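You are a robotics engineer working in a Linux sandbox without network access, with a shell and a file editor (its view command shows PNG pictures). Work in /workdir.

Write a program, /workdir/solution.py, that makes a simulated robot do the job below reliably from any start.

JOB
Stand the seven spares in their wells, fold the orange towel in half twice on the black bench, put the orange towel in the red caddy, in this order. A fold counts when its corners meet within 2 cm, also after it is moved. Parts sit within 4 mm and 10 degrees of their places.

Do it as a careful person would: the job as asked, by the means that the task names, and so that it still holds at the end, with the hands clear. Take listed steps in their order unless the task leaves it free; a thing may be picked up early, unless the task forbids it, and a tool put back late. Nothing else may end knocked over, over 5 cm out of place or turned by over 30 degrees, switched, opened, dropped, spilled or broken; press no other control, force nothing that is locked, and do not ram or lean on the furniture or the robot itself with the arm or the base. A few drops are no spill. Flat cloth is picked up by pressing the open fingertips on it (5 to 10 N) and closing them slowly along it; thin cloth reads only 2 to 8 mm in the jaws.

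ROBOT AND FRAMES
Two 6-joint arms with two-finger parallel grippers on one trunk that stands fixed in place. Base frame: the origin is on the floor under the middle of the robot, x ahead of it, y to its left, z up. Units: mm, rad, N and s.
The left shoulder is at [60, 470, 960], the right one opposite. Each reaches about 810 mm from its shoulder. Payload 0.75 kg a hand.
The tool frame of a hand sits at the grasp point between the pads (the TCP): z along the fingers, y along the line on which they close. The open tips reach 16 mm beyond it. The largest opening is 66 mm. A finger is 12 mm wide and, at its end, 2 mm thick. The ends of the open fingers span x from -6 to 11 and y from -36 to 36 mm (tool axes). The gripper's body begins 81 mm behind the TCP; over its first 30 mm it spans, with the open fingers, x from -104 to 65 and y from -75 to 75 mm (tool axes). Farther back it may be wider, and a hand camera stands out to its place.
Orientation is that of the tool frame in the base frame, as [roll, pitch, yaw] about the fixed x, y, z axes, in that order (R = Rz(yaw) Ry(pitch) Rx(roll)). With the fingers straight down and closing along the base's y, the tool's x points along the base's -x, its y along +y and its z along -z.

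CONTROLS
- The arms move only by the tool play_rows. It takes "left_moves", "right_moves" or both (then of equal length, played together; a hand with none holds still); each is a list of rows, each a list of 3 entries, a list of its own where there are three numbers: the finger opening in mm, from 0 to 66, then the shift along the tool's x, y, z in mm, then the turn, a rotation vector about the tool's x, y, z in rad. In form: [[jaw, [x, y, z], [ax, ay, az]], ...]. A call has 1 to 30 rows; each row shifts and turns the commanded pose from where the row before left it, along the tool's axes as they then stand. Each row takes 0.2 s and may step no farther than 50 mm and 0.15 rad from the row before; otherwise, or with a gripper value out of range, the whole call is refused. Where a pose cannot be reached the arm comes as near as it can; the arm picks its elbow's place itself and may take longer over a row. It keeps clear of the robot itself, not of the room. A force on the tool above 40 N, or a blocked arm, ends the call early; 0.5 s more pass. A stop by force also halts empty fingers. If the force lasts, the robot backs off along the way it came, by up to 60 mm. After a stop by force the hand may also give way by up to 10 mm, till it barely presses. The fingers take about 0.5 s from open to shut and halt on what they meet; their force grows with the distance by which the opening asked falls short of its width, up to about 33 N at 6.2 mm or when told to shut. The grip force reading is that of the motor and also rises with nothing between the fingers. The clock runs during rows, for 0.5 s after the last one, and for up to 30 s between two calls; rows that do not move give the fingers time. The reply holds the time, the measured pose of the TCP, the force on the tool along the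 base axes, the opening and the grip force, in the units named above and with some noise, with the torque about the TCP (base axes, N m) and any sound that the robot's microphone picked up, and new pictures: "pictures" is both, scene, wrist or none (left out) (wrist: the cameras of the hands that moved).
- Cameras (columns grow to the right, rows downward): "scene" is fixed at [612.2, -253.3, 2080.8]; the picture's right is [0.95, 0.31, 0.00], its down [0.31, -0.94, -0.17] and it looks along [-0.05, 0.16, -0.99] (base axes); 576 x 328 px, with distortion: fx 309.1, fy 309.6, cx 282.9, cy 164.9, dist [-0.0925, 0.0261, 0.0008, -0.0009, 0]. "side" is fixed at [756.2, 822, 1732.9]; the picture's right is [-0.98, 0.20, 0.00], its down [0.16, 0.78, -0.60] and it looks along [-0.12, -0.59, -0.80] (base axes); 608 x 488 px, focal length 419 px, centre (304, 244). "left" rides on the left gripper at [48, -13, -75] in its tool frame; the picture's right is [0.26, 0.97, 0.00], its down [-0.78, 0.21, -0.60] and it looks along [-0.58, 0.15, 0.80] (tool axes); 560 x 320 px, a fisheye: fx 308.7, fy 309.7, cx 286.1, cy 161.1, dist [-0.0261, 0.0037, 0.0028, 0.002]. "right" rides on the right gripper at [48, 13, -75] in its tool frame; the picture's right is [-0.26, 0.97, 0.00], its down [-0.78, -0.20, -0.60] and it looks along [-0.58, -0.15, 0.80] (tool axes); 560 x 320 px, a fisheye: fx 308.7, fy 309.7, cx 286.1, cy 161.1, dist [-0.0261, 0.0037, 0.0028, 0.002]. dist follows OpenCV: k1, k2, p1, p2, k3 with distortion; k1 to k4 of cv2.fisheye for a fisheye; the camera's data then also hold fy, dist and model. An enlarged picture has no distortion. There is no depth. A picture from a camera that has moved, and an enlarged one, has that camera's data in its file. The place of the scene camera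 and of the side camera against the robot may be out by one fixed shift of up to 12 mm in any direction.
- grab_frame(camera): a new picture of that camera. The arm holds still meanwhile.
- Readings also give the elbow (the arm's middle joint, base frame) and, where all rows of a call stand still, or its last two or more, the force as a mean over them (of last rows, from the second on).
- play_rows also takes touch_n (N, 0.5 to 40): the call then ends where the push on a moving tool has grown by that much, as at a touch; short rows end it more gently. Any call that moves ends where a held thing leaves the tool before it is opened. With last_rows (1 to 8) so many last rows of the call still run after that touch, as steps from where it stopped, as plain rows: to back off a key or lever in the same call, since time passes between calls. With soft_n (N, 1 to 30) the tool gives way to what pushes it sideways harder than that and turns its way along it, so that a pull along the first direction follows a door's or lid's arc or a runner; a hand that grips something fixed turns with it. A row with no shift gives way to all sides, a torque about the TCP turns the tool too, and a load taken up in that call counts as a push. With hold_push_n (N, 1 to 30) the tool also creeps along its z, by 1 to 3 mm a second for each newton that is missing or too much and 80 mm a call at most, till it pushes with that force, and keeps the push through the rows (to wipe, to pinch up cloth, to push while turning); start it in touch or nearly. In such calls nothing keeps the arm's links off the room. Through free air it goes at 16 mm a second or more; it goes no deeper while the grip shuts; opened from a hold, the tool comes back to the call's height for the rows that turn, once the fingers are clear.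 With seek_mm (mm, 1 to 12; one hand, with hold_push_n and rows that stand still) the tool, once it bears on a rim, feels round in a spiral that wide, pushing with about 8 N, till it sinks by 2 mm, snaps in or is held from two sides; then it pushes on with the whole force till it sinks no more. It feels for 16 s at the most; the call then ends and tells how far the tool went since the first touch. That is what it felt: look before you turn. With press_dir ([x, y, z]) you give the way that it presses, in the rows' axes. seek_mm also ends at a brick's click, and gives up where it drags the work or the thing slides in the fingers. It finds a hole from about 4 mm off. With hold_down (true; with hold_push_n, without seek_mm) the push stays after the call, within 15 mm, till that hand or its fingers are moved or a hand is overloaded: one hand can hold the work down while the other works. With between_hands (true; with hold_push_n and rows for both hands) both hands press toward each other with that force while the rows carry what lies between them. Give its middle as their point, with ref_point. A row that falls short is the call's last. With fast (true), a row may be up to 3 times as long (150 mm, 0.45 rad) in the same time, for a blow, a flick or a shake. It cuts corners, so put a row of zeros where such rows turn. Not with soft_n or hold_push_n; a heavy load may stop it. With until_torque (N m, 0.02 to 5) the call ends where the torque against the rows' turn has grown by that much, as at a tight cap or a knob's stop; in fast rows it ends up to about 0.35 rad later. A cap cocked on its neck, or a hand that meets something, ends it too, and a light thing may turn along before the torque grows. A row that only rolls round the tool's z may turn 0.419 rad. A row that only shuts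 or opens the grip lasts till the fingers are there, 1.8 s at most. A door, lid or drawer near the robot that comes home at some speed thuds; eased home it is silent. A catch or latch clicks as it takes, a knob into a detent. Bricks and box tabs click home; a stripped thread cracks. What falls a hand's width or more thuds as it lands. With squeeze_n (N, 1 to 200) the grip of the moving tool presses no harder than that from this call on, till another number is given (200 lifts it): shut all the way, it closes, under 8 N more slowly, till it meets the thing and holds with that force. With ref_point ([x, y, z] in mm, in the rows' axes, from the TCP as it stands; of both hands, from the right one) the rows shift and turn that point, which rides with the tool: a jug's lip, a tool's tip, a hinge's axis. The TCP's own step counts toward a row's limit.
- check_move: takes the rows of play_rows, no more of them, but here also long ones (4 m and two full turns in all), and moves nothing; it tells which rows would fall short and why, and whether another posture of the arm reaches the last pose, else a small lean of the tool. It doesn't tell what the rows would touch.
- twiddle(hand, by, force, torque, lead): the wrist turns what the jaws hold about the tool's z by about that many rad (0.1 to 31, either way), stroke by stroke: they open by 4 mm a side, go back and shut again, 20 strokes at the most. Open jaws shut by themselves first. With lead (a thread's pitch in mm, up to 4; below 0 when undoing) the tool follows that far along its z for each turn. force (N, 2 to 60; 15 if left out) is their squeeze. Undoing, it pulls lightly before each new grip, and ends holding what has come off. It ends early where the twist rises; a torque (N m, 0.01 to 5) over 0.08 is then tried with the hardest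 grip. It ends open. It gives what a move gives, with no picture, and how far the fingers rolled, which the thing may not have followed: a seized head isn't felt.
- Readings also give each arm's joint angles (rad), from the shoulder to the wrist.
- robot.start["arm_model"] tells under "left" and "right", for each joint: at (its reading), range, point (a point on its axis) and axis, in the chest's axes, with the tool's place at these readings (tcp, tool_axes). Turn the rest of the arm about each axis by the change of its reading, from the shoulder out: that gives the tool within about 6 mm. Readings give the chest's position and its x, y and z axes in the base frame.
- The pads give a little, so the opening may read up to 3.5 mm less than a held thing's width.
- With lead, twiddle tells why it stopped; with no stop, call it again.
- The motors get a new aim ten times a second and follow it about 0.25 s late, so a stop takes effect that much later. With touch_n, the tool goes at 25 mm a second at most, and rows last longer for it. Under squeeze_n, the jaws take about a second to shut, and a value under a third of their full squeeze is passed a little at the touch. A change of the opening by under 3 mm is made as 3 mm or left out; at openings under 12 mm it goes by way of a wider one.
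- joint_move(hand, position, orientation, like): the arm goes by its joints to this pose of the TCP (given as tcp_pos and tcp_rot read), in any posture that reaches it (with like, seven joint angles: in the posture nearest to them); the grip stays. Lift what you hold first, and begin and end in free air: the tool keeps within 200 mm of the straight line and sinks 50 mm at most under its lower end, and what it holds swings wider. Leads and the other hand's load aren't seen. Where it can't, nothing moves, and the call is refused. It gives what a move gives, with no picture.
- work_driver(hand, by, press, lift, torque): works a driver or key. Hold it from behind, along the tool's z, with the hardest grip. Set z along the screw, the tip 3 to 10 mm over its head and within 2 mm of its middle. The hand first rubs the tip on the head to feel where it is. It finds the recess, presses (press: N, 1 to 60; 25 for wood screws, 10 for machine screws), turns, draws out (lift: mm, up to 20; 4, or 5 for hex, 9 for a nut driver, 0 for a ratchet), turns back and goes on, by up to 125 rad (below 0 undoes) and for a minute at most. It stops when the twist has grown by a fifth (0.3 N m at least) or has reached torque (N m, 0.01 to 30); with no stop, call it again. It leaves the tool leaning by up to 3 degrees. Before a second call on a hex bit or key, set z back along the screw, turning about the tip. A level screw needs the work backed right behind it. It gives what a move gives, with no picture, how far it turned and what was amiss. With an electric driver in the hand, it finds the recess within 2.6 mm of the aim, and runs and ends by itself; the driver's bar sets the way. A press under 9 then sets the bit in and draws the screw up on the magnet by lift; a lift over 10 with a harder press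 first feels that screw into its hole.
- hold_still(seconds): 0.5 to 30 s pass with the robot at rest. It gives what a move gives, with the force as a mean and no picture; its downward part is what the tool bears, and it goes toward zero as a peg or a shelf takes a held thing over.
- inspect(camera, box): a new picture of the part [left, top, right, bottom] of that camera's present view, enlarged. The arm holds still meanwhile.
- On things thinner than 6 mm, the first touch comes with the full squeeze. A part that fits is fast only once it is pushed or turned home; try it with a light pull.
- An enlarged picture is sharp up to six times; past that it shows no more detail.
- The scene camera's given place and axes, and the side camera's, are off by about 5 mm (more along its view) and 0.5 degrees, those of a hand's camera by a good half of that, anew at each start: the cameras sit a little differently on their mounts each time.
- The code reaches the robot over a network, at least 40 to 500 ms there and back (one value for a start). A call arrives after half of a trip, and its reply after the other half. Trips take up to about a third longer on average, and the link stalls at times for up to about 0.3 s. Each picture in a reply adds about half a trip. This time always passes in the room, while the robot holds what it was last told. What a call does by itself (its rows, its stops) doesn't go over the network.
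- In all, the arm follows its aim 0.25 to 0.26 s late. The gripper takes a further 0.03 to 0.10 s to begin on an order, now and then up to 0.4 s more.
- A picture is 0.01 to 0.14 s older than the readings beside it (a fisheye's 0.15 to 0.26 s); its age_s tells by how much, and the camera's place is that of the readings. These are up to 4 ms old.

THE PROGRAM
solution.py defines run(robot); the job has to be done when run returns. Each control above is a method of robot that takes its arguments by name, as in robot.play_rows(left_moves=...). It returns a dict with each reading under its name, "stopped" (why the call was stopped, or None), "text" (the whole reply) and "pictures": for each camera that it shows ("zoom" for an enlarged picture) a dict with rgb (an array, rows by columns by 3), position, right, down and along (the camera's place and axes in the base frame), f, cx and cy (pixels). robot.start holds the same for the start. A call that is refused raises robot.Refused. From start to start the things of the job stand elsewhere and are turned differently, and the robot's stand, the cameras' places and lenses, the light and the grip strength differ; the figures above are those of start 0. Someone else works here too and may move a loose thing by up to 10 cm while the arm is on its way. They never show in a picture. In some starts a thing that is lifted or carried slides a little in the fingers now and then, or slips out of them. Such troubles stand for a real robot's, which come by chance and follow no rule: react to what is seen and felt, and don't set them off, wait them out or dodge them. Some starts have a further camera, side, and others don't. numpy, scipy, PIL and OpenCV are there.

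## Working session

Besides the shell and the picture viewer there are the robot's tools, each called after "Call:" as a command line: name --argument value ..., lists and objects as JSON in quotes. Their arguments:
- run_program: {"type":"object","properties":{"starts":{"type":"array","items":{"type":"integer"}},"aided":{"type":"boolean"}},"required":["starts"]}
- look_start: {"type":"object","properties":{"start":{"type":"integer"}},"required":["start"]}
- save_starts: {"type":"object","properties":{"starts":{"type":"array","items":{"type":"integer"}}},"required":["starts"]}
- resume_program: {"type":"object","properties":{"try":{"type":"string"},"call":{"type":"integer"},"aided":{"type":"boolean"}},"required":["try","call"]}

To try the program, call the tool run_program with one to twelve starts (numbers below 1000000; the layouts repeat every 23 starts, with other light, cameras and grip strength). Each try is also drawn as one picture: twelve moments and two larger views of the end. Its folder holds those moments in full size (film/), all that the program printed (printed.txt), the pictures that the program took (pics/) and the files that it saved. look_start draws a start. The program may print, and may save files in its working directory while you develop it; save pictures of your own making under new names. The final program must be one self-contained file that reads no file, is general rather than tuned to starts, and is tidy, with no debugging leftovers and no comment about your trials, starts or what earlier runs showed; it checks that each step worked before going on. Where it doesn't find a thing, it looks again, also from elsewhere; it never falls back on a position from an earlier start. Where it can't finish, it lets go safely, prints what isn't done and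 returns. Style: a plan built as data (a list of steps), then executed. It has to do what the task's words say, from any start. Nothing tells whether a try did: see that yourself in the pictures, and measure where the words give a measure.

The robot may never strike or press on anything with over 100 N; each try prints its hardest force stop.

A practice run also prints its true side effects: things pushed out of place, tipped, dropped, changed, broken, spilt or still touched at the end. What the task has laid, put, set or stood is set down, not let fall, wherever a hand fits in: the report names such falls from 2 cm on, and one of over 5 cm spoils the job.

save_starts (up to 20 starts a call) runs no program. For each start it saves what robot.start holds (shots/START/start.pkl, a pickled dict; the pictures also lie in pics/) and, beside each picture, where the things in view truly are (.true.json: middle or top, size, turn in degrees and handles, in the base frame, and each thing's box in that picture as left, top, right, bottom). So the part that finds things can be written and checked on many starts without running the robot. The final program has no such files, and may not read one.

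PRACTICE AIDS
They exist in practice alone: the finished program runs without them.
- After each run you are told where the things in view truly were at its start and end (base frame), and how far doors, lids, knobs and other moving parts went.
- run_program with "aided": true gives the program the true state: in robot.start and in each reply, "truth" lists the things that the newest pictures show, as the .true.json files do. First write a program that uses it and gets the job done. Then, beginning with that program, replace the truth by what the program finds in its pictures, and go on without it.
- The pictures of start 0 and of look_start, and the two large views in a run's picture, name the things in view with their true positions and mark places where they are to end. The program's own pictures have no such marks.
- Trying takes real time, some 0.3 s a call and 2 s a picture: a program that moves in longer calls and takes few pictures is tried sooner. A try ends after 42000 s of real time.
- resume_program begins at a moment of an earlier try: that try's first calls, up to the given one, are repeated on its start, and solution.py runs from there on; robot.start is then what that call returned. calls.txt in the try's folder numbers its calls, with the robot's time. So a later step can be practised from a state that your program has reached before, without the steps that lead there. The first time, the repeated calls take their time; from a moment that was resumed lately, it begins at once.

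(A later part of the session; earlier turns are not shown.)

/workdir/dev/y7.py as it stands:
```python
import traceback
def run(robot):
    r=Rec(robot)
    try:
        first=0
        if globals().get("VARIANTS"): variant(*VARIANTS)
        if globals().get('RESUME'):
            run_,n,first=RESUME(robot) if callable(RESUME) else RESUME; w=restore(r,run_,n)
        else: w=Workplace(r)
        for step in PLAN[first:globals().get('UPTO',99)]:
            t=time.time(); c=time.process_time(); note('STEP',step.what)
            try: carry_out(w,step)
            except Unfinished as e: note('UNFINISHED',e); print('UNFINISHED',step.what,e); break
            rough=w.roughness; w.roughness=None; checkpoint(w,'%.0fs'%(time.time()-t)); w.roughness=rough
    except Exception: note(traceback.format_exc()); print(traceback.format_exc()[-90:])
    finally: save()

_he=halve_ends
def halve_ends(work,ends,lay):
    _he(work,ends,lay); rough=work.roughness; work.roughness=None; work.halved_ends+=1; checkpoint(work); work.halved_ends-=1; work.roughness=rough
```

```bash
cd /workdir && cmp solution.py dev/final_v4.py && echo same && wc -l solution.py && ls runs | tail -15 && ls runs/124_start300
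```

```text
same
2743 solution.py
121_start159
122_start159
123_start159
124_start300
124_start301
124_start302
124_start303
124_start304
124_start305
124_start306
124_start307
124_start308
124_start309
124_start310
124_start311
calls.txt
film
film.png
pics
printed.txt
solution.py
```

View /workdir/runs/124_start300/film.png

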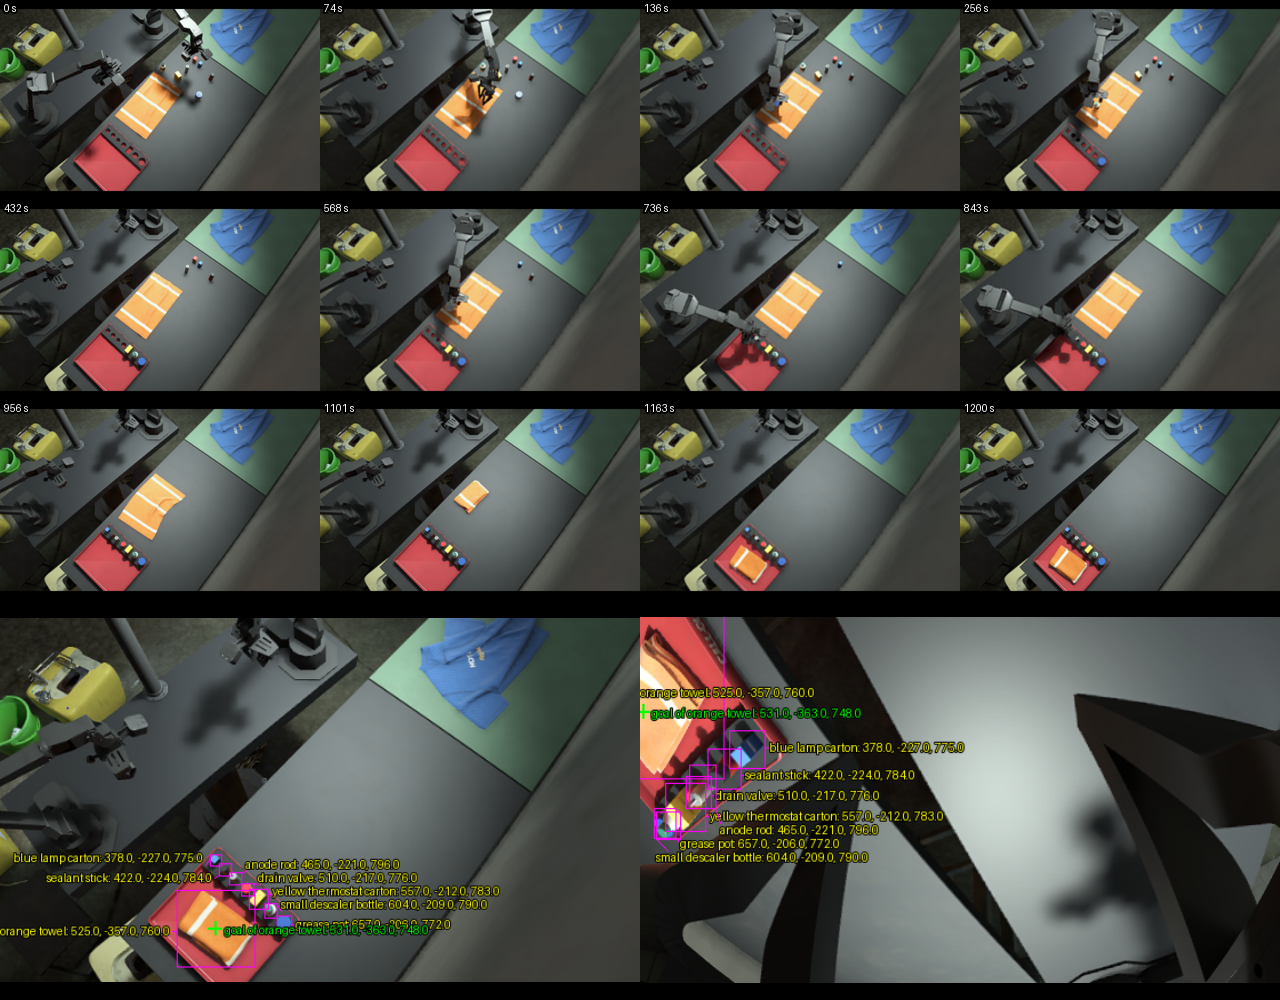

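```bash
cd /workdir && cat runs/124_start300/printed.txt | head -60; ls; ls dev src; cat mk.sh; cat r.sh
```

```text
While trying to fold the towel in half along its length: the towel doesn't lie flat
While trying to fold the towel in half along its length: the towel doesn't lie flat
The job is done.
__pycache__
dev
f.sh
g.sh
m.sh
mk.sh
n.sh
pics
r.sh
runs
shots
solution.py
src
start0
v.sh
view
dev:
cal.pkl
cal2.pkl
cal3.pkl
counter
dry.py
e.py
e70.py
e71.py
e72.py
ed.py
ev.sh
f1.pkl
fin.py
final.py
final_v1.py
final_v2.py
final_v3.py
final_v4.py
fits.py
h1.py
h2.py
h3.py
h4.py
h5.py
h6.py
h7.py
heldfits.pkl
kin0.py
lib.py
lint.py
lyingset.pkl
mont.py
pp.py
pq.py
raw.py
replay.py
rp.py
sh2.py
sh3.py
sh4.py
show.py
sm.py
src_v3
src_v4
src_v5
sum.py
t.py
t1.py
t10.py
t100.py
t11.py
t12.py
t13.py
t14.py
t15.py
t16.py
t2.py
t20.py
t21.py
t22.py
t23.py
t24.py
t25.py
t26.py
t27.py
t28.py
t29.py
t3.py
t30.py
t31.py
t32.py
t33.py
t34.py
t35.py
t36.py
t37.py
t38.py
t39.py
t4.py
t40.py
t41.py
t42.py
t43.py
t5.py
t50.py
t51.py
t52.py
t53.py
t54.py
t55.py
t56.py
t57.py
t58.py
t59.py
t6.py
t60.py
t61.py
t62.py
t63.py
t64.py
t65.py
t66.py
t67.py
t68.py
t7.py
t70.py
t71.py
t72.py
t73.py
t74.py
t75.py
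t76.py
t77.py
t78.py
t79.py
t7b.py
t8.py
t80.py
t81.py
t82.py
t83.py
t84.py
t85.py
t9.py
t90.py
t91.py
t92.py
t93.py
t94.py
t95.py
t96.py
t97.py
t98.py
t99.py
tw.py
tw2.py
tw3.py
tw4.py
tw5.py
tw6.py
tw7.py
x1.py
x2.py
x3.py
x4.py
x5.py
x6.py
x7.py
x8.py
x9.py
x_base.py
x_towel.py
y1.py
y2.py
y3.py
y4.py
y5.py
y6.py
y7.py

src:
00_head.py
10_geometry.py
20_edges.py
30_caddy.py
35_spares.py
37_spotting.py
38_cloth.py
40_fingers.py
50_kinematics.py
60_survey.py
70_rig.py
80_scene.py
82_stock.py
84_hops.py
86_handling.py
88_cloth_handling.py
90_towel.py
95_plan.py
#!/bin/bash
cd /workdir; cat src/*.py > /tmp/all.py; python3 dev/lint.py /tmp/all.py || { echo "def run(robot): pass" > solution.py; exit 1; }
cat src/*.py dev/x_base.py dev/$1 > solution.py; echo "$2" >> solution.py; python3 -m py_compile solution.py
#!/bin/bash
cd /workdir; ./mk.sh y7.py "TRIES=2;SHOW=2;peek=lambda w,arm,rad=70:rad>=100 and show(w,arm.pose(UP*16),max(rad,150));$1" && wc -l solution.py
```

```bash
cd /workdir && cat src/00_head.py src/88_cloth_handling.py src/95_plan.py
```

```text
"""Stands seven spares in their wells, folds the towel in half twice and puts it in the caddy.

The steps are listed in PLAN, at the end of this file. Units are mm, rad and N, in the robot's base frame.
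"""
import collections
import contextlib
import copy
import functools
import itertools
import math
import re

import cv2
import numpy as np
from scipy import ndimage
from scipy.linalg import block_diag
from scipy.optimize import linear_sum_assignment
from scipy.spatial.transform import Rotation

# ---------------------------------------------------------------- handling cloth

TIP = FINGER_SECTIONS[0, 0]
LEAST_CLOTH = 1.2  # the opening under which the jaws hold no cloth
PINCH_FROM_END, PINCH_JAW, PINCH_PUSH, SLIDE_PUSH = 27.0, 50.0, 9.0, 4.0
SCOOP_ROLL, CLAMP_ROLL, CARRY_ROLL = 0.95, 0.8, 0.1
GRIP_DEPTH, GRIP_INSET = 30.0, 38.0  # how far from a folded towel's end and from its open side the fingertips clamp it


def tips_at(point, facing, roll=0.0, pitch=0.0, aside=0.0):
    """The tool pose with the fingertips at a point, swung to the left of facing by roll and along it by pitch."""
    R = turn(facing * roll) @ hand_axes(heading(facing), facing * pitch)
    return Pose(point - R @ [0, aside, TIP] + UP * 5 * abs(math.sin(pitch)), R)


def first_in_reach(arm, routes):
    """The first of these lists of poses that the arm takes with ease, or else the easiest."""
    routes = list(routes)
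    eases = [min(arm.ease(*route), 0.05) for route in routes]
    note("reach", arm.name, int(np.argmax(eases)), max(eases)) if max(eases) < 0.05 else None
    if max(eases) < -0.05:
        raise Mishap(f"the towel is out of the {arm.name} arm's reach")
    return routes[int(np.argmax(eases))]


def rolled(arm, point, facing, roll, pitch):
    """The pose with the fingertips at a point that comes as near to this roll as the arm allows."""
    changes = sorted(np.arange(-1, 1, 0.04), key=abs)
    return first_in_reach(arm, ([tips_at(point, facing, roll + change, pitch)] for change in changes))[0]


def end_borders(corners, inward, depth=100):
    """The two sides at an end of the towel and that end itself, each as a line with the cloth to its left."""
    (near, far), across = corners, unit(corners[1] - corners[0])
    lines = [(near + depth * inward, near + 8 * inward), (far + 8 * inward, far + depth * inward),
             (near + 8 * across, far - 8 * across)]
    return [line[::int(np.sign(np.cross(across, inward)[2]))] for line in lines]


def find_end(view, corners, inward, thickness, reach):
    """An end of the towel in a picture: its near and its far corner, given about where they are."""
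    edges = [cloth_side(view, *line, thickness, reach) for line in end_borders(corners, inward)]
    if None in edges:
        raise Mishap("the towel isn't where it was seen")
    found = np.array([crossing(edge, edges[2]) for edge in edges[:2]])
    tag(what="end", corners=found)
    note("end", view.source[0], found[:, :2].ravel(), (found - corners)[:, :2].ravel())
    return found


def end_viewpoint(work, arm, corners, inward):
    """The pose from which the hand's camera sees an end of the towel best: unhidden, from close by and not from one side."""
    lens, middle, things, boxes = work.rig.lens(arm), corners.mean(axis=0), obstacles(work), hand_boxes(arm.jaw)
    lens.hidden = finger_shade(lens, arm.mount, arm.jaw, 6)
    border = np.array([np.linspace(*line, 8) for line in end_borders(corners, inward)])

    def merit(pose):
        lens.pose = pose * arm.mount
        away = lens.pose.p - middle
        if arm.ease(pose) < -0.05 or abs(arm.polar(pose)[5]) > 2.2 or clearance(work, arm, pose, boxes, things) < 24:
            return -np.inf
        gaps = np.arccos(np.max(unit(border - lens.pose.p) @ unit(things - lens.pose.p).T, axis=2)) * length(away)
        seen = np.mean(in_sight(lens, lens.pixels(border), 20) & (gaps > 7), axis=1)
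        return (min(arm.ease(pose), 0.05) * 10 + 2 * min(seen.min(), 0.75) + 0.3 * seen.mean() - length(away) / 800
                - 0.5 * abs(np.cross(inward, away)[2]) / away[2] + work.dither(0.04))

    return max((aimed(arm, middle + height * UP - back * way, middle + ahead * way)
                for way in map(level, heading(inward) + np.arange(20) * math.pi / 10)
                for height in (240, 300) for back in range(20, 300, 50) for ahead in (0, 60, 120)), key=merit)


def sight_end(work, arm, corners, inward, thickness):
    """Looks with the hand's camera where exactly an end of the towel is."""
    rig, arm.jaw = work.rig, OPEN
    rig.park(*[other for other in rig.arms if other is not arm])
    rig.swing(arm, end_viewpoint(work, arm, corners, inward), rest=2)
    return find_end(rig.look(arm), corners, inward, thickness, 16)


def free_pitches(work, point, facing):
    """The pitches at which a hand can press on the cloth at this point and stay clear of the spares."""
    things, boxes = obstacles(work), hand_boxes(OPEN)
    return [0.0, *itertools.takewhile(lambda pitch: box_gap(boxes, tips_at(point, facing, 0, pitch).inverse()(things)) > 0,
                                      np.arange(0.05, 1, 0.05))]


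def press_cloth(rig, goals, jaw, push):
    """Presses the fingertips on the cloth at these poses, coming from just above them."""
    for arm in goals:
        arm.jaw = jaw
    above = {arm: goal.shifted(UP * 18) for arm, goal in goals.items()}
    rig.lines({arm: [pose] for arm, pose in above.items()}, rest=2)
    rig.settle(above, 1.5, 2)
    rig.lines({arm: [arm.goal.shifted(-UP * 16)] for arm in goals}, 40.0, touching=True)
    rig.play({arm: [None] * 8 for arm in goals}, hold_push_n=push, squeeze_n=200)
    note("pressed", [(goal.inverse() * arm.pose).p for arm, goal in goals.items()])


def slide_cloth(work, strokes):
    """Slides the flat cloth under the fingertips; each arm's stroke is a point and a shift."""
    rig = work.rig
    routes = {arm: first_in_reach(arm, ([tips_at(point + part * shift, arm.outward(point), 0, pitch) for part in (0, 1)]
                                        for pitch in free_pitches(work, point, arm.outward(point))))
              for arm, (point, shift) in strokes.items()}
    rig.follow({arm: arm.swing_to(arm.raised(route[0], 150)) for arm, route in routes.items()})
    press_cloth(rig, {arm: route[0] for arm, route in routes.items()}, 16.0, SLIDE_PUSH)
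    rig.lines({arm: [arm.goal.shifted(route[1].p - route[0].p)] for arm, route in routes.items()}, 40.0, rest=2, touching=True,
              hold_push_n=SLIDE_PUSH)
    note("slid", [(route[1].p - route[0].p, arm.pose.p - route[1].p) for arm, route in routes.items()])
    rig.lines({arm: [arm.pose.shifted(UP * 20), arm.raised(arm.pose, 150)] for arm in routes})


def pinch(work, goals):
    """Presses the open fingertips on the flat cloth at these poses and closes them slowly along it, till each hand holds it."""
    rig, arms = work.rig, list(goals)
    rig.follow({arm: arm.swing_to(arm.raised(goals[arm], 150)) for arm in arms})
    for jaw in (PINCH_JAW, PINCH_JAW + 8, OPEN):
        press_cloth(rig, {arm: goals[arm] for arm in arms}, jaw, PINCH_PUSH)
        jaws = [*np.arange(jaw, 0, -4), 0, 0, 0]
        rig.play({arm: [None] * len(jaws) for arm in arms}, jaws, hold_push_n=PINCH_PUSH)
        rig.grip(arms, 0.0)
        note("pinched", [((goals[arm].inverse() * arm.pose).p, arm.width) for arm in arms])
        rig.lines({arm: [goals[arm].shifted(UP * 20)] for arm in arms}, 50.0, rest=2)
        arms = [arm for arm in arms if arm.width < LEAST_CLOTH]
        if not arms:
            break
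    check_cloth(*goals)


def imbalance(work, arm, across, inward):
    """Looks how much more of the towel lies beyond the pinching fingers than before them."""
    view, tips = work.rig.look(arm), at_height(arm.pose(TIP * UP), work.bench)
    corners = tips - PINCH_FROM_END * inward + np.outer([-108, 108], across)
    sides = [cloth_side(view, *line, CLOTH, 30) for line in end_borders(corners, inward, 55)[:2]]
    if None in sides:
        raise Mishap("the towel's sides aren't where they should be")
    note("sides", [(np.mean(side, axis=0) - tips) @ across for side in sides])
    return 2 * (np.mean(sides, axis=(0, 1)) - tips) @ across


def check_cloth(*arms):
    for arm in arms:
        if arm.width < LEAST_CLOTH:
            raise Mishap(f"the {arm.name} hand has no hold of the towel")
        arm.least_width = LEAST_CLOTH


def scoop(work, arm, near, far, inward, inset=GRIP_INSET):
    """Slips a finger under the rounded fold at an end of the towel, slides it along that end and clamps all layers.

    Returns the way from the near corner to the fingertips, and the pitch at which the hand holds that end level.
    """
    rig, side, arm.jaw = work.rig, np.sign(np.cross(far - near, inward)[2]), OPEN
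    facing, grip = side * np.cross(inward, UP), near + inset * unit(far - near)
    stops = [far - 7 * facing + depth * inward + height * UP for depth, height in ((-15, 150), (-15, 14), (-15, 3), (18, 0))]
    stops.append(grip + (GRIP_DEPTH - 4) * inward)
    high, low, down, entered, under, clamp = first_in_reach(arm, (
        [tips_at(stop, facing, side * SCOOP_ROLL, pitch, -side * (OPEN / 2 + 1)) for stop in stops]
        + [tips_at(grip + GRIP_DEPTH * inward + 12 * UP, facing, side * CLAMP_ROLL, pitch, -side * 3)]
        for pitch in sorted(np.arange(-0.48, 0.5, 0.04), key=abs)))
    rig.swing(arm, high)
    rig.line(arm, low)
    rig.line(arm, arm.goal.nudged(down.minus(arm.pose)), 40.0, touching=True)
    rig.press(arm, 2, 6)
    note("scoop down", arm.pose.p - down.p)
    rig.line(arm, arm.goal.shifted(at_height(entered.p - arm.pose.p, 0)), 50.0, touching=True, **arm.bearing_down(2))
    note("entered", arm.pose.p - entered.p)
    rig.lines({arm: [under.shifted(UP * 3 - 14 * facing - 12 * inward), under.shifted(UP * 3)]}, 60.0, touching=True)
    note("scoop in", arm.pose.p - under.p)
    border = cloth_side(rig.look(arm), *(near + 34 * inward, near + 6 * inward)[::int(side)], 2 * CLOTH, 14)
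    dragged = min((border[1] - near) @ facing, 3) if border else 0
    note("dragged", dragged)
    start, parts = arm.goal, np.minimum(np.arange(1, 11) / 8, 1)
    rig.play({arm: [arm.command(start.toward(clamp, min(1.1 * part, 1))) for part in parts]}, list(OPEN * (1 - parts)),
             squeeze_n=200)
    note("clamped", arm.pose.p - clamp.p, arm.width)
    peek(work, arm)
    check_cloth(arm)
    return at_height(arm.pose(TIP * UP) - near - dragged * facing, 0), math.asin(clamp.R[:, 2] @ facing)


def poke(work, arm, point, facing, start, end):
    """Moves the shut fingertips from start to end and back; each is a distance ahead of a point and a height over it."""
    rig, arm.jaw = work.rig, 0.0
    high, first, last = first_in_reach(arm, (
        [tips_at(point + ahead * facing + height * UP, facing, 0, pitch) for ahead, height in ((start[0], 130), start, end)]
        for pitch in np.arange(0.1, 0.8, 0.04)))
    rig.swing(arm, high)
    rig.line(arm, first, 80.0)
    rig.line(arm, arm.goal.nudged(last.minus(arm.pose)), 25.0, rest=2, touching=True)
    note("squared", end, arm.pose.p - last.p)
    peek(work, arm)
    rig.lines({arm: [first, high]})


# ---------------------------------------------------------------- the plan

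TRIES = 10
Step = collections.namedtuple("Step", "what action arguments", defaults=[()])

PLAN = [
    Step("find the red caddy", find_caddy),
    Step("find the bench and the towel", find_bench),
    Step("calibrate the arms by the caddy", calibrate_arms),
    *[Step(f"stand the {name} in its well", seat_spare, (name,)) for name in SPARES],
    Step("check that all spares stand in their wells", check_seats),
    Step("fold the towel in half along its length", fold_along),
    Step("fold the towel in half across", fold_across),
    Step("square the towel's corners", square_corners, (10, 10, 11)),
    Step("put the towel in the caddy", stow_towel),
    Step("square the towel's corners in the caddy", square_corners, (14.7, 14.7)),
    Step("check that the spares still stand in their wells", check_spares_stayed),
]


def free_hands(work):
    """Puts down what is held, opens the hands and lifts them clear."""
    holding = [arm for arm in work.arms if arm.least_width]
    if holding and work.held:
        lay_aside(work)
    elif holding:
        lower_towel(work, holding)
    work.held = None
    for arm in work.arms:
        if arm.jaw < arm.width + 3:
            work.rig.grip([arm], min(max(arm.width + 2 * FINGER_GAP, 30), OPEN), 2)
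    for arm in work.arms:
        rise(work, arm)


def carry_out(work, step):
    """Does a step; after a mishap, frees the hands and tries it again."""
    for work.attempt in range(TRIES):
        try:
            if work.attempt:
                free_hands(work)
            return step.action(work, *step.arguments)
        except (Mishap, ValueError, cv2.error, work.rig.robot.Refused) as mishap:
            note("MISHAP", step.what, mishap)
            print(f"While trying to {step.what}: {mishap}")
    raise Unfinished(f"it went wrong {TRIES} times")


def run(robot):
    work = Workplace(robot)
    for index, step in enumerate(PLAN):
        try:
            carry_out(work, step)
        except Unfinished as reason:
            with contextlib.suppress(Unfinished, Mishap, robot.Refused):
                free_hands(work)
                work.rig.park(*work.rig.arms)
            print(f"Stopped: {reason}. Not done: {'; '.join(step.what for step in PLAN[index:])}.")
            return
    print("The job is done.")
```

```bash
cd /workdir && cat src/90_towel.py
```

```text
# ---------------------------------------------------------------- folding and stowing the towel

OPEN_TOWEL, HALF_TOWEL, QUARTER_TOWEL = (400.0, 260.0), (395.0, 124.0), (200.0, 129.0)
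# The stops of a pinched end: its way from the robot and toward the other end, its height, and its part of the hand's roll.
LAY_BOTH_ENDS = ((-25, -3, 170, 0), (-175, 0, 155, 0), (-90, 0, 70, 0.5), (-22, 0, 14, 1), (0, 0, 8, 1))
LAY_FIRST_END = ((0, 40, 150, 0), (-65, 20, 150, 0), (5, 10, 80, 0.5), (70, 5, 14, 1), (90, 7, 8, 1))
LAY_SECOND_END = ((0, 40, 150, 0), (-80, 35, 155, 0), (-10, 0, 80, 0.5), (55, -25, 14, 1), (90, -30, 8, 1))
# The stops of an end that is drawn straight: its way outward and from the robot, its height, and the hand's roll.
PULL = ((10, -10, 70, 0.7), (70, -40, 70, 0.7), (85, -5, 12, 0.8), (135, -5, 25, 0.6), (135, -5, 130, 0.2))
# By the number of hands at work: the clamp's inset, the pitch that holds the fold up, and the aim beyond and aside of the end.
SECOND_FOLD = {2: (GRIP_INSET, 0.0, 0, 2), 1: (48.0, 0.04, 8, 7)}


def lies_as(towel, size, leeway=1.0):
    """Whether the towel's outline is a neat rectangle of about this length and width."""
    return max(abs(towel.length - size[0]) / 22, *np.abs(towel.widths - size[1]) / 20, towel.misfit / 1500) < leeway


def folding_place(work):
    """Where on the bench the middle of the first fold is to lie: between the arms and clear of the caddy."""
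    top, between = work.top, np.mean([arm.link.shoulder for arm in work.arms], axis=0)
    place = at_height(between + 400 * top.across, work.bench)
    place += top.across * max((top.corners[0] - place) @ top.across + 180, 0)
    return place + top.along * max(between[1] + 10 - place[1], np.max((caddy_corners(work.caddy) - place) @ top.along) + 245)


def towel_ends(work):
    """For each end of the towel, the arm that works there, its near and its far corner, and the way inward from there."""
    towel = work.towel
    return [(work.arms[0], towel.corners[[3, 2]], -towel.along), (work.arms[-1], towel.corners[:2], towel.along)]


def loose_end(work, side):
    """Like towel_ends, the left (1) or the right (-1) end of a towel whose outline is no rectangle."""
    spots, top = work.towel.spots, work.top
    corners = np.array([spots[np.argmax(spots @ (far * top.across + side * top.along))] for far in (-1.2, 1.2)])
    return work.arms[0], corners, side * np.cross(unit(corners[1] - corners[0]), UP)


def needed_pull(work):
    """How far the open towel has to come toward the robot for its middle line to be within easy reach."""
    def ease(pull):
        holds = [(arm, corners.mean(axis=0) + PINCH_FROM_END * inward - pull * work.towel.across + CLOTH * UP, inward)
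                 for arm, corners, inward in towel_ends(work)]
        return min(max(arm.ease(tips_at(hold, inward, 0, pitch)) for pitch in free_pitches(work, hold, inward))
                   for arm, hold, inward in holds)

    pulls = np.arange(0, max(work.top.depth(work.towel.corners).min() - 20, 1), 10)
    return max(pulls, key=lambda pull: min(ease(pull), 0.15)) if ease(0) < 0.02 else 0


def smooth_ends(work, ends, pull=0):
    """Draws the wrinkles out of open ends of the towel: by its near edge if the bench has room, else by its far one."""
    by_far_edge = not pull and min(work.top.depth(corners[1]) for _, corners, _ in ends) < OPEN_TOWEL[1] + 15
    strokes = []
    for arm, corners, inward in ends:
        span = corners[1] - corners[0]
        way, hidden = unit(span - span @ inward * inward) * (1 if by_far_edge else -1), max(OPEN_TOWEL[1] - length(span), 0)
        strokes.append((arm, (corners[int(by_far_edge)] - 22 * way + 40 * inward + CLOTH * UP, (hidden + pull + 18) * way)))
    note("spread", pull, by_far_edge)
    for first in range(0, len(strokes), len(work.arms)):
        slide_cloth(work, dict(strokes[first:first + len(work.arms)]))
    find_towel(work)


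def check_halves(work, ends):
    """Looks whether each hand has pinched the towel's middle line, and notes how to aim the next time if not."""
    errors = {arm.name: imbalance(work, arm, unit(far - near), inward) for arm, (near, far), inward in ends}
    note("imbalance", *errors.values())
    work.pinch_trim.update({hand: np.clip(error / 4, -3, 3) for hand, error in errors.items()})
    if max(map(abs, errors.values())) > 11 + work.attempt:
        raise Mishap("the fingers hold the towel off its middle")


def halve_ends(work, ends, lay):
    """Lifts ends of the towel by their middles, so that the halves hang together, and lays them down away from the robot."""
    rig, across, routes = work.rig, work.top.across, {}
    holds = [sight_end(work, *end, CLOTH).mean(axis=0) + PINCH_FROM_END * end[2] for end in ends]
    lift, *stops = *lay, np.add(lay[-1], (25, 0, 17, 0)), np.add(lay[-1], (0, 0, 142, -1))
    for (arm, _, inward), hold in zip(ends, holds):
        sign = np.sign(inward @ work.top.along)
        facing = sign * work.top.along
        place = folding_place(work) - facing * (length(holds[0] - holds[1]) / 2 + 5) if holds[1:] else hold
        routes[arm] = first_in_reach(arm, (
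            [tips_at(hold + rise, inward, 0, pitch) for rise in (CLOTH * UP, np.dot(lift[:3], [across, inward, UP]))]
            + [tips_at(place + ahead * across + back * facing + height * UP, facing, sign * min(roll * part, roll), pitch)
               for ahead, back, height, part in stops]
            for pitch in free_pitches(work, hold + CLOTH * UP, inward) for roll in np.arange(0.6, -0.41, -0.1)))
    pinch(work, {arm: route[0].shifted(work.pinch_trim[arm.name] * across) for arm, route in routes.items()})
    check_halves(work, ends)
    rig.lines({arm: route[1:2] for arm, route in routes.items()})
    rig.lines({arm: route[2:3] for arm, route in routes.items()})
    show(work, work.towel.middle, 300)
    rig.lines({arm: route[3:-2] for arm, route in routes.items()}, touching=True)
    note("laid", arm.pose, routes[arm][-3])
    rig.grip(list(routes), 20.0)
    rig.lines({arm: route[-2:] for arm, route in routes.items()})
    find_towel(work)


def draw_straight(work):
    """Takes the halved towel by the fold at its left end and pulls the kinks out of it."""
    rig, top, (arm, corners, inward) = work.rig, work.top, loose_end(work, 1)
    near, far = sight_end(work, arm, corners, inward, 2 * CLOTH)
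    grip, pitch = scoop(work, arm, near, far, np.cross(unit(far - near), UP), length(far - near) - 34)
    route = [rolled(arm, near + grip + out * top.along + ahead * top.across + height * UP, top.across, -roll, pitch)
             for out, ahead, height, roll in PULL]
    rig.lines({arm: route[:3]}, 70.0, touching=True)
    rig.grip([arm], 30.0)
    rig.lines({arm: route[3:]}, 70.0)
    find_towel(work)


def smooth_towel(work, view):
    """Makes the open towel lie flat and within reach."""
    if abs(work.towel.length - OPEN_TOWEL[0]) > 30 or work.towel.widths.min() < 170:
        raise Unfinished("the towel doesn't lie open")
    if work.one_handed and work.stand.depth(work.towel.spots).max() > 10:
        raise Unfinished("the robot's stand leaves no room to fold the towel")
    ends = [(arm, find_end(view, corners, inward, CLOTH, 30), inward) for arm, corners, inward in towel_ends(work)]
    smooth_ends(work, ends, needed_pull(work))
    if not lies_as(work.towel, OPEN_TOWEL, 1 + work.attempt / 3):
        raise Mishap("the towel doesn't lie flat")


def halve_end_by_end(work, view):
    """Halves the towel with one hand, or goes on with that from where a mishap left it."""
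    if work.halved_ends == 0:
        smooth_towel(work, view)
        halve_ends(work, towel_ends(work)[:1], LAY_FIRST_END)
        work.halved_ends = 1
    elif work.halved_ends == 1:
        smooth_ends(work, [loose_end(work, -1)])
    if work.halved_ends == 1:
        halve_ends(work, [loose_end(work, -1)], LAY_SECOND_END)
        work.halved_ends = 2
    draw_straight(work)


def fold_along(work):
    """Smooths the towel and halves it: both ends at once, or one after the other where only one hand reaches it."""
    view = find_towel(work)
    if lies_as(work.towel, HALF_TOWEL):
        return
    if work.one_handed:
        halve_end_by_end(work, view)
    else:
        smooth_towel(work, view)
        halve_ends(work, towel_ends(work), LAY_BOTH_ENDS)
    if not lies_as(work.towel, HALF_TOWEL):
        raise Mishap("the towel's long edges don't meet")


def fold_across(work):
    """Takes the halved towel by its left end, draws it straight and lays that end on the other."""
    rig, arm, view = work.rig, work.arms[0], find_towel(work)
    towel, along, across = work.towel, work.towel.along, work.towel.across
    if lies_as(towel, QUARTER_TOWEL):
        return
    if not lies_as(towel, HALF_TOWEL):
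        raise Unfinished("the towel doesn't lie in half")
    work.hem = np.ptp(border_and_stripe(view, towel.corners[3], -along, across, 2 * CLOTH))
    near, far = sight_end(work, arm, towel.corners[[3, 2]], -along, 2 * CLOTH)
    inset, more_pitch, beyond, aside = SECOND_FOLD[len(work.arms)]
    grip, pitch = scoop(work, arm, near, far, -along, inset)
    depth, inset, pitch = -grip @ along - beyond, grip @ across + aside, max(pitch, 0)
    room = np.max((caddy_corners(work.caddy) - towel.corners[0]) @ along) + 210
    drag = along * max(room, 0 if work.one_handed else 20 - towel.corners[0, 1], 30)
    rig.line(arm, rolled(arm, near + grip + drag + 22 * across + 20 * UP, across, -0.7, pitch), 90.0)
    peek(work, arm, 300)
    corners = towel.corners[:2] + drag
    near, far = find_end(rig.zoom(np.vstack([corners, corners + 90 * along]), margin=50), corners, along, 2 * CLOTH, 40)
    work.lower_end, end = near, near + inset * across
    route = first_in_reach(arm, (
        [tips_at(end + back * along + height * UP, across, roll, pitch + more) for back, height, roll in (
            (290, 100, -0.3), (200, 175, 0.1), (110, 105, 0.25), (depth + 20, 42, lean), (depth + 3, 20, 0),
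            (-25, 36, 0), (0, 140, 0))]
        for more in np.arange(more_pitch, 0.6, 0.04) for lean in (0.6, 0.5, 0.4, 0.3, 0.2)))
    rig.lines({arm: route[:3]})
    rig.lines({arm: route[3:5]}, 60.0, touching=True)
    note("laid", depth, inset, arm.pose.p - route[4].p, arm.width)
    peek(work, arm, 100)
    rig.grip([arm], 36.0)
    rig.line(arm, route[5], 40.0)
    rig.line(arm, route[6])
    find_towel(work)
    if not lies_as(work.towel, QUARTER_TOWEL):
        raise Mishap("the towel's ends don't meet")


def in_caddy(work):
    """Whether all of the towel lies in the caddy's compartment."""
    corners = work.caddy.inverse()(work.towel.corners)[:, :2]
    return bool(np.all((corners > -CADDY_HALF - 4) & (corners < [CADDY_HALF[0] + 4, RACK_EDGE + 4])))


def open_corner(work):
    """The corner of the folded towel's outline at which its four corners meet, and the ways along and across from there."""
    towel = work.towel
    pointing = work.caddy.R @ [-1, 1, 0] if in_caddy(work) else -towel.along - towel.across
    corner = towel.corners[np.argmax(towel.corners @ pointing)] + UP * CADDY_FLOOR * in_caddy(work)
    return corner, *(axis * np.sign(axis @ (towel.middle - corner)) for axis in (towel.along, towel.across))


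def stagger(work):
    """Looks by how much layers stand out beyond others at the folded towel's open end."""
    view = find_towel(work)
    corner, inward, aside = open_corner(work)
    border, stripe = border_and_stripe(view, corner, inward, aside, 4 * CLOTH)
    lower = border if in_caddy(work) else (work.lower_end - corner) @ inward
    note("stagger", stripe - work.hem - border, lower - border)
    return max(stripe - work.hem, lower) - border


def pat_corner(work):
    """Pats down the layers that a push has raised at the folded towel's open corner."""
    corner, inward, aside = open_corner(work)
    poke(work, rack_arm(work), corner + 14 * aside, inward, (14, 60), (14, 20))
    note("patted", stagger(work))


def square_corners(work, *allowances):
    """Pushes in layers that stand out at the folded towel's open end: once, and deeper, for each allowance that they pass."""
    arm, excess, pushes = rack_arm(work), stagger(work), 0
    while pushes < len(allowances) and excess > allowances[pushes]:
        corner, inward, aside = open_corner(work)
        corner = sight_end(work, arm, np.array([corner, corner + aside * work.towel.widths.mean()]), inward, 4 * CLOTH)[0]
        poke(work, arm, corner + 16 * aside, inward, (-20, 5), (min(excess - 1, 13) + 8 * min(pushes, 1), 5))
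        excess, pushes = stagger(work), pushes + 1
    if excess > 19:
        raise Mishap("the towel's corners don't meet")
    if pushes and in_caddy(work):
        pat_corner(work)


def stowing_route(work, arm):
    """Poses that bring the hanging towel over the caddy, lay it down toward the robot and draw the fingers off it."""
    back, pitch = (105, 0.15) if work.one_handed else (75, 0)
    ahead, facing, end = work.caddy.R[:, 0], -work.caddy.R[:, 1], work.caddy([-back, 20 - GRIP_INSET, CADDY_FLOOR])
    return [rolled(arm, end + x * ahead + height * UP, facing, roll, pitch) for x, height, roll in (
        (110, 305, CARRY_ROLL), (190, 200, CARRY_ROLL), (205, 160, 0.2), (140, 90, 0.5), (50, 25, 0.6), (0, 14, 0.6),
        (-48, 30, 0.1), (-48, 130, 0))]


def stow_towel(work):
    """Takes the folded towel by its open end, carries it over the spares and lays it in the caddy the same way up."""
    rig, arm = work.rig, rack_arm(work)
    check_caddy(work)
    find_towel(work)
    towel, along, across = work.towel, work.towel.along, work.towel.across
    if not lies_as(towel, QUARTER_TOWEL):
        raise Unfinished("the towel isn't folded")
    if in_caddy(work):
        return
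    route = stowing_route(work, arm)
    near, far = sight_end(work, arm, towel.corners[:2], along, 4 * CLOTH)
    grip = near + scoop(work, arm, near, far, along)[0]
    rig.lines({arm: [rolled(arm, grip + ahead * along + height * UP, across, roll, 0) for ahead, height, roll in
                     ((10, 30, 0.7), (80, 150, CARRY_ROLL), (80, 215, CARRY_ROLL))]}, 70.0)
    rig.follow({arm: arm.swing_to(rolled(arm, grip - 40 * along + 310 * UP, across, CARRY_ROLL, 0), route[0])}, 110.0)
    peek(work, arm, 200)
    rig.lines({arm: route[1:4]}, 70.0)
    rig.lines({arm: route[4:6]}, 70.0, touching=True)
    peek(work, arm, 170)
    rig.grip([arm], 44.0)
    peek(work, arm, 170)
    rig.line(arm, route[6], 50.0)
    rig.line(arm, route[7])
    find_towel(work)
    if not (in_caddy(work) and lies_as(work.towel, QUARTER_TOWEL)):
        raise Mishap("the towel doesn't lie folded in the caddy")


def lower_towel(work, arms):
    """Brings the hands that hold the towel down to the caddy's floor, if they are over it, or else to the free bench."""
    middle = np.mean([arm.pose.p for arm in arms], axis=0)
    drop = middle[2] - work.bench - 50
    aside = at_height(folding_place(work) - middle, 0) * (work.caddy.inverse()(middle)[1] > RACK_EDGE - 40)
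    if drop > 20:
        work.rig.lines({arm: [arm.goal.shifted(aside), arm.goal.shifted(aside - UP * drop)] for arm in arms}, touching=True)
```

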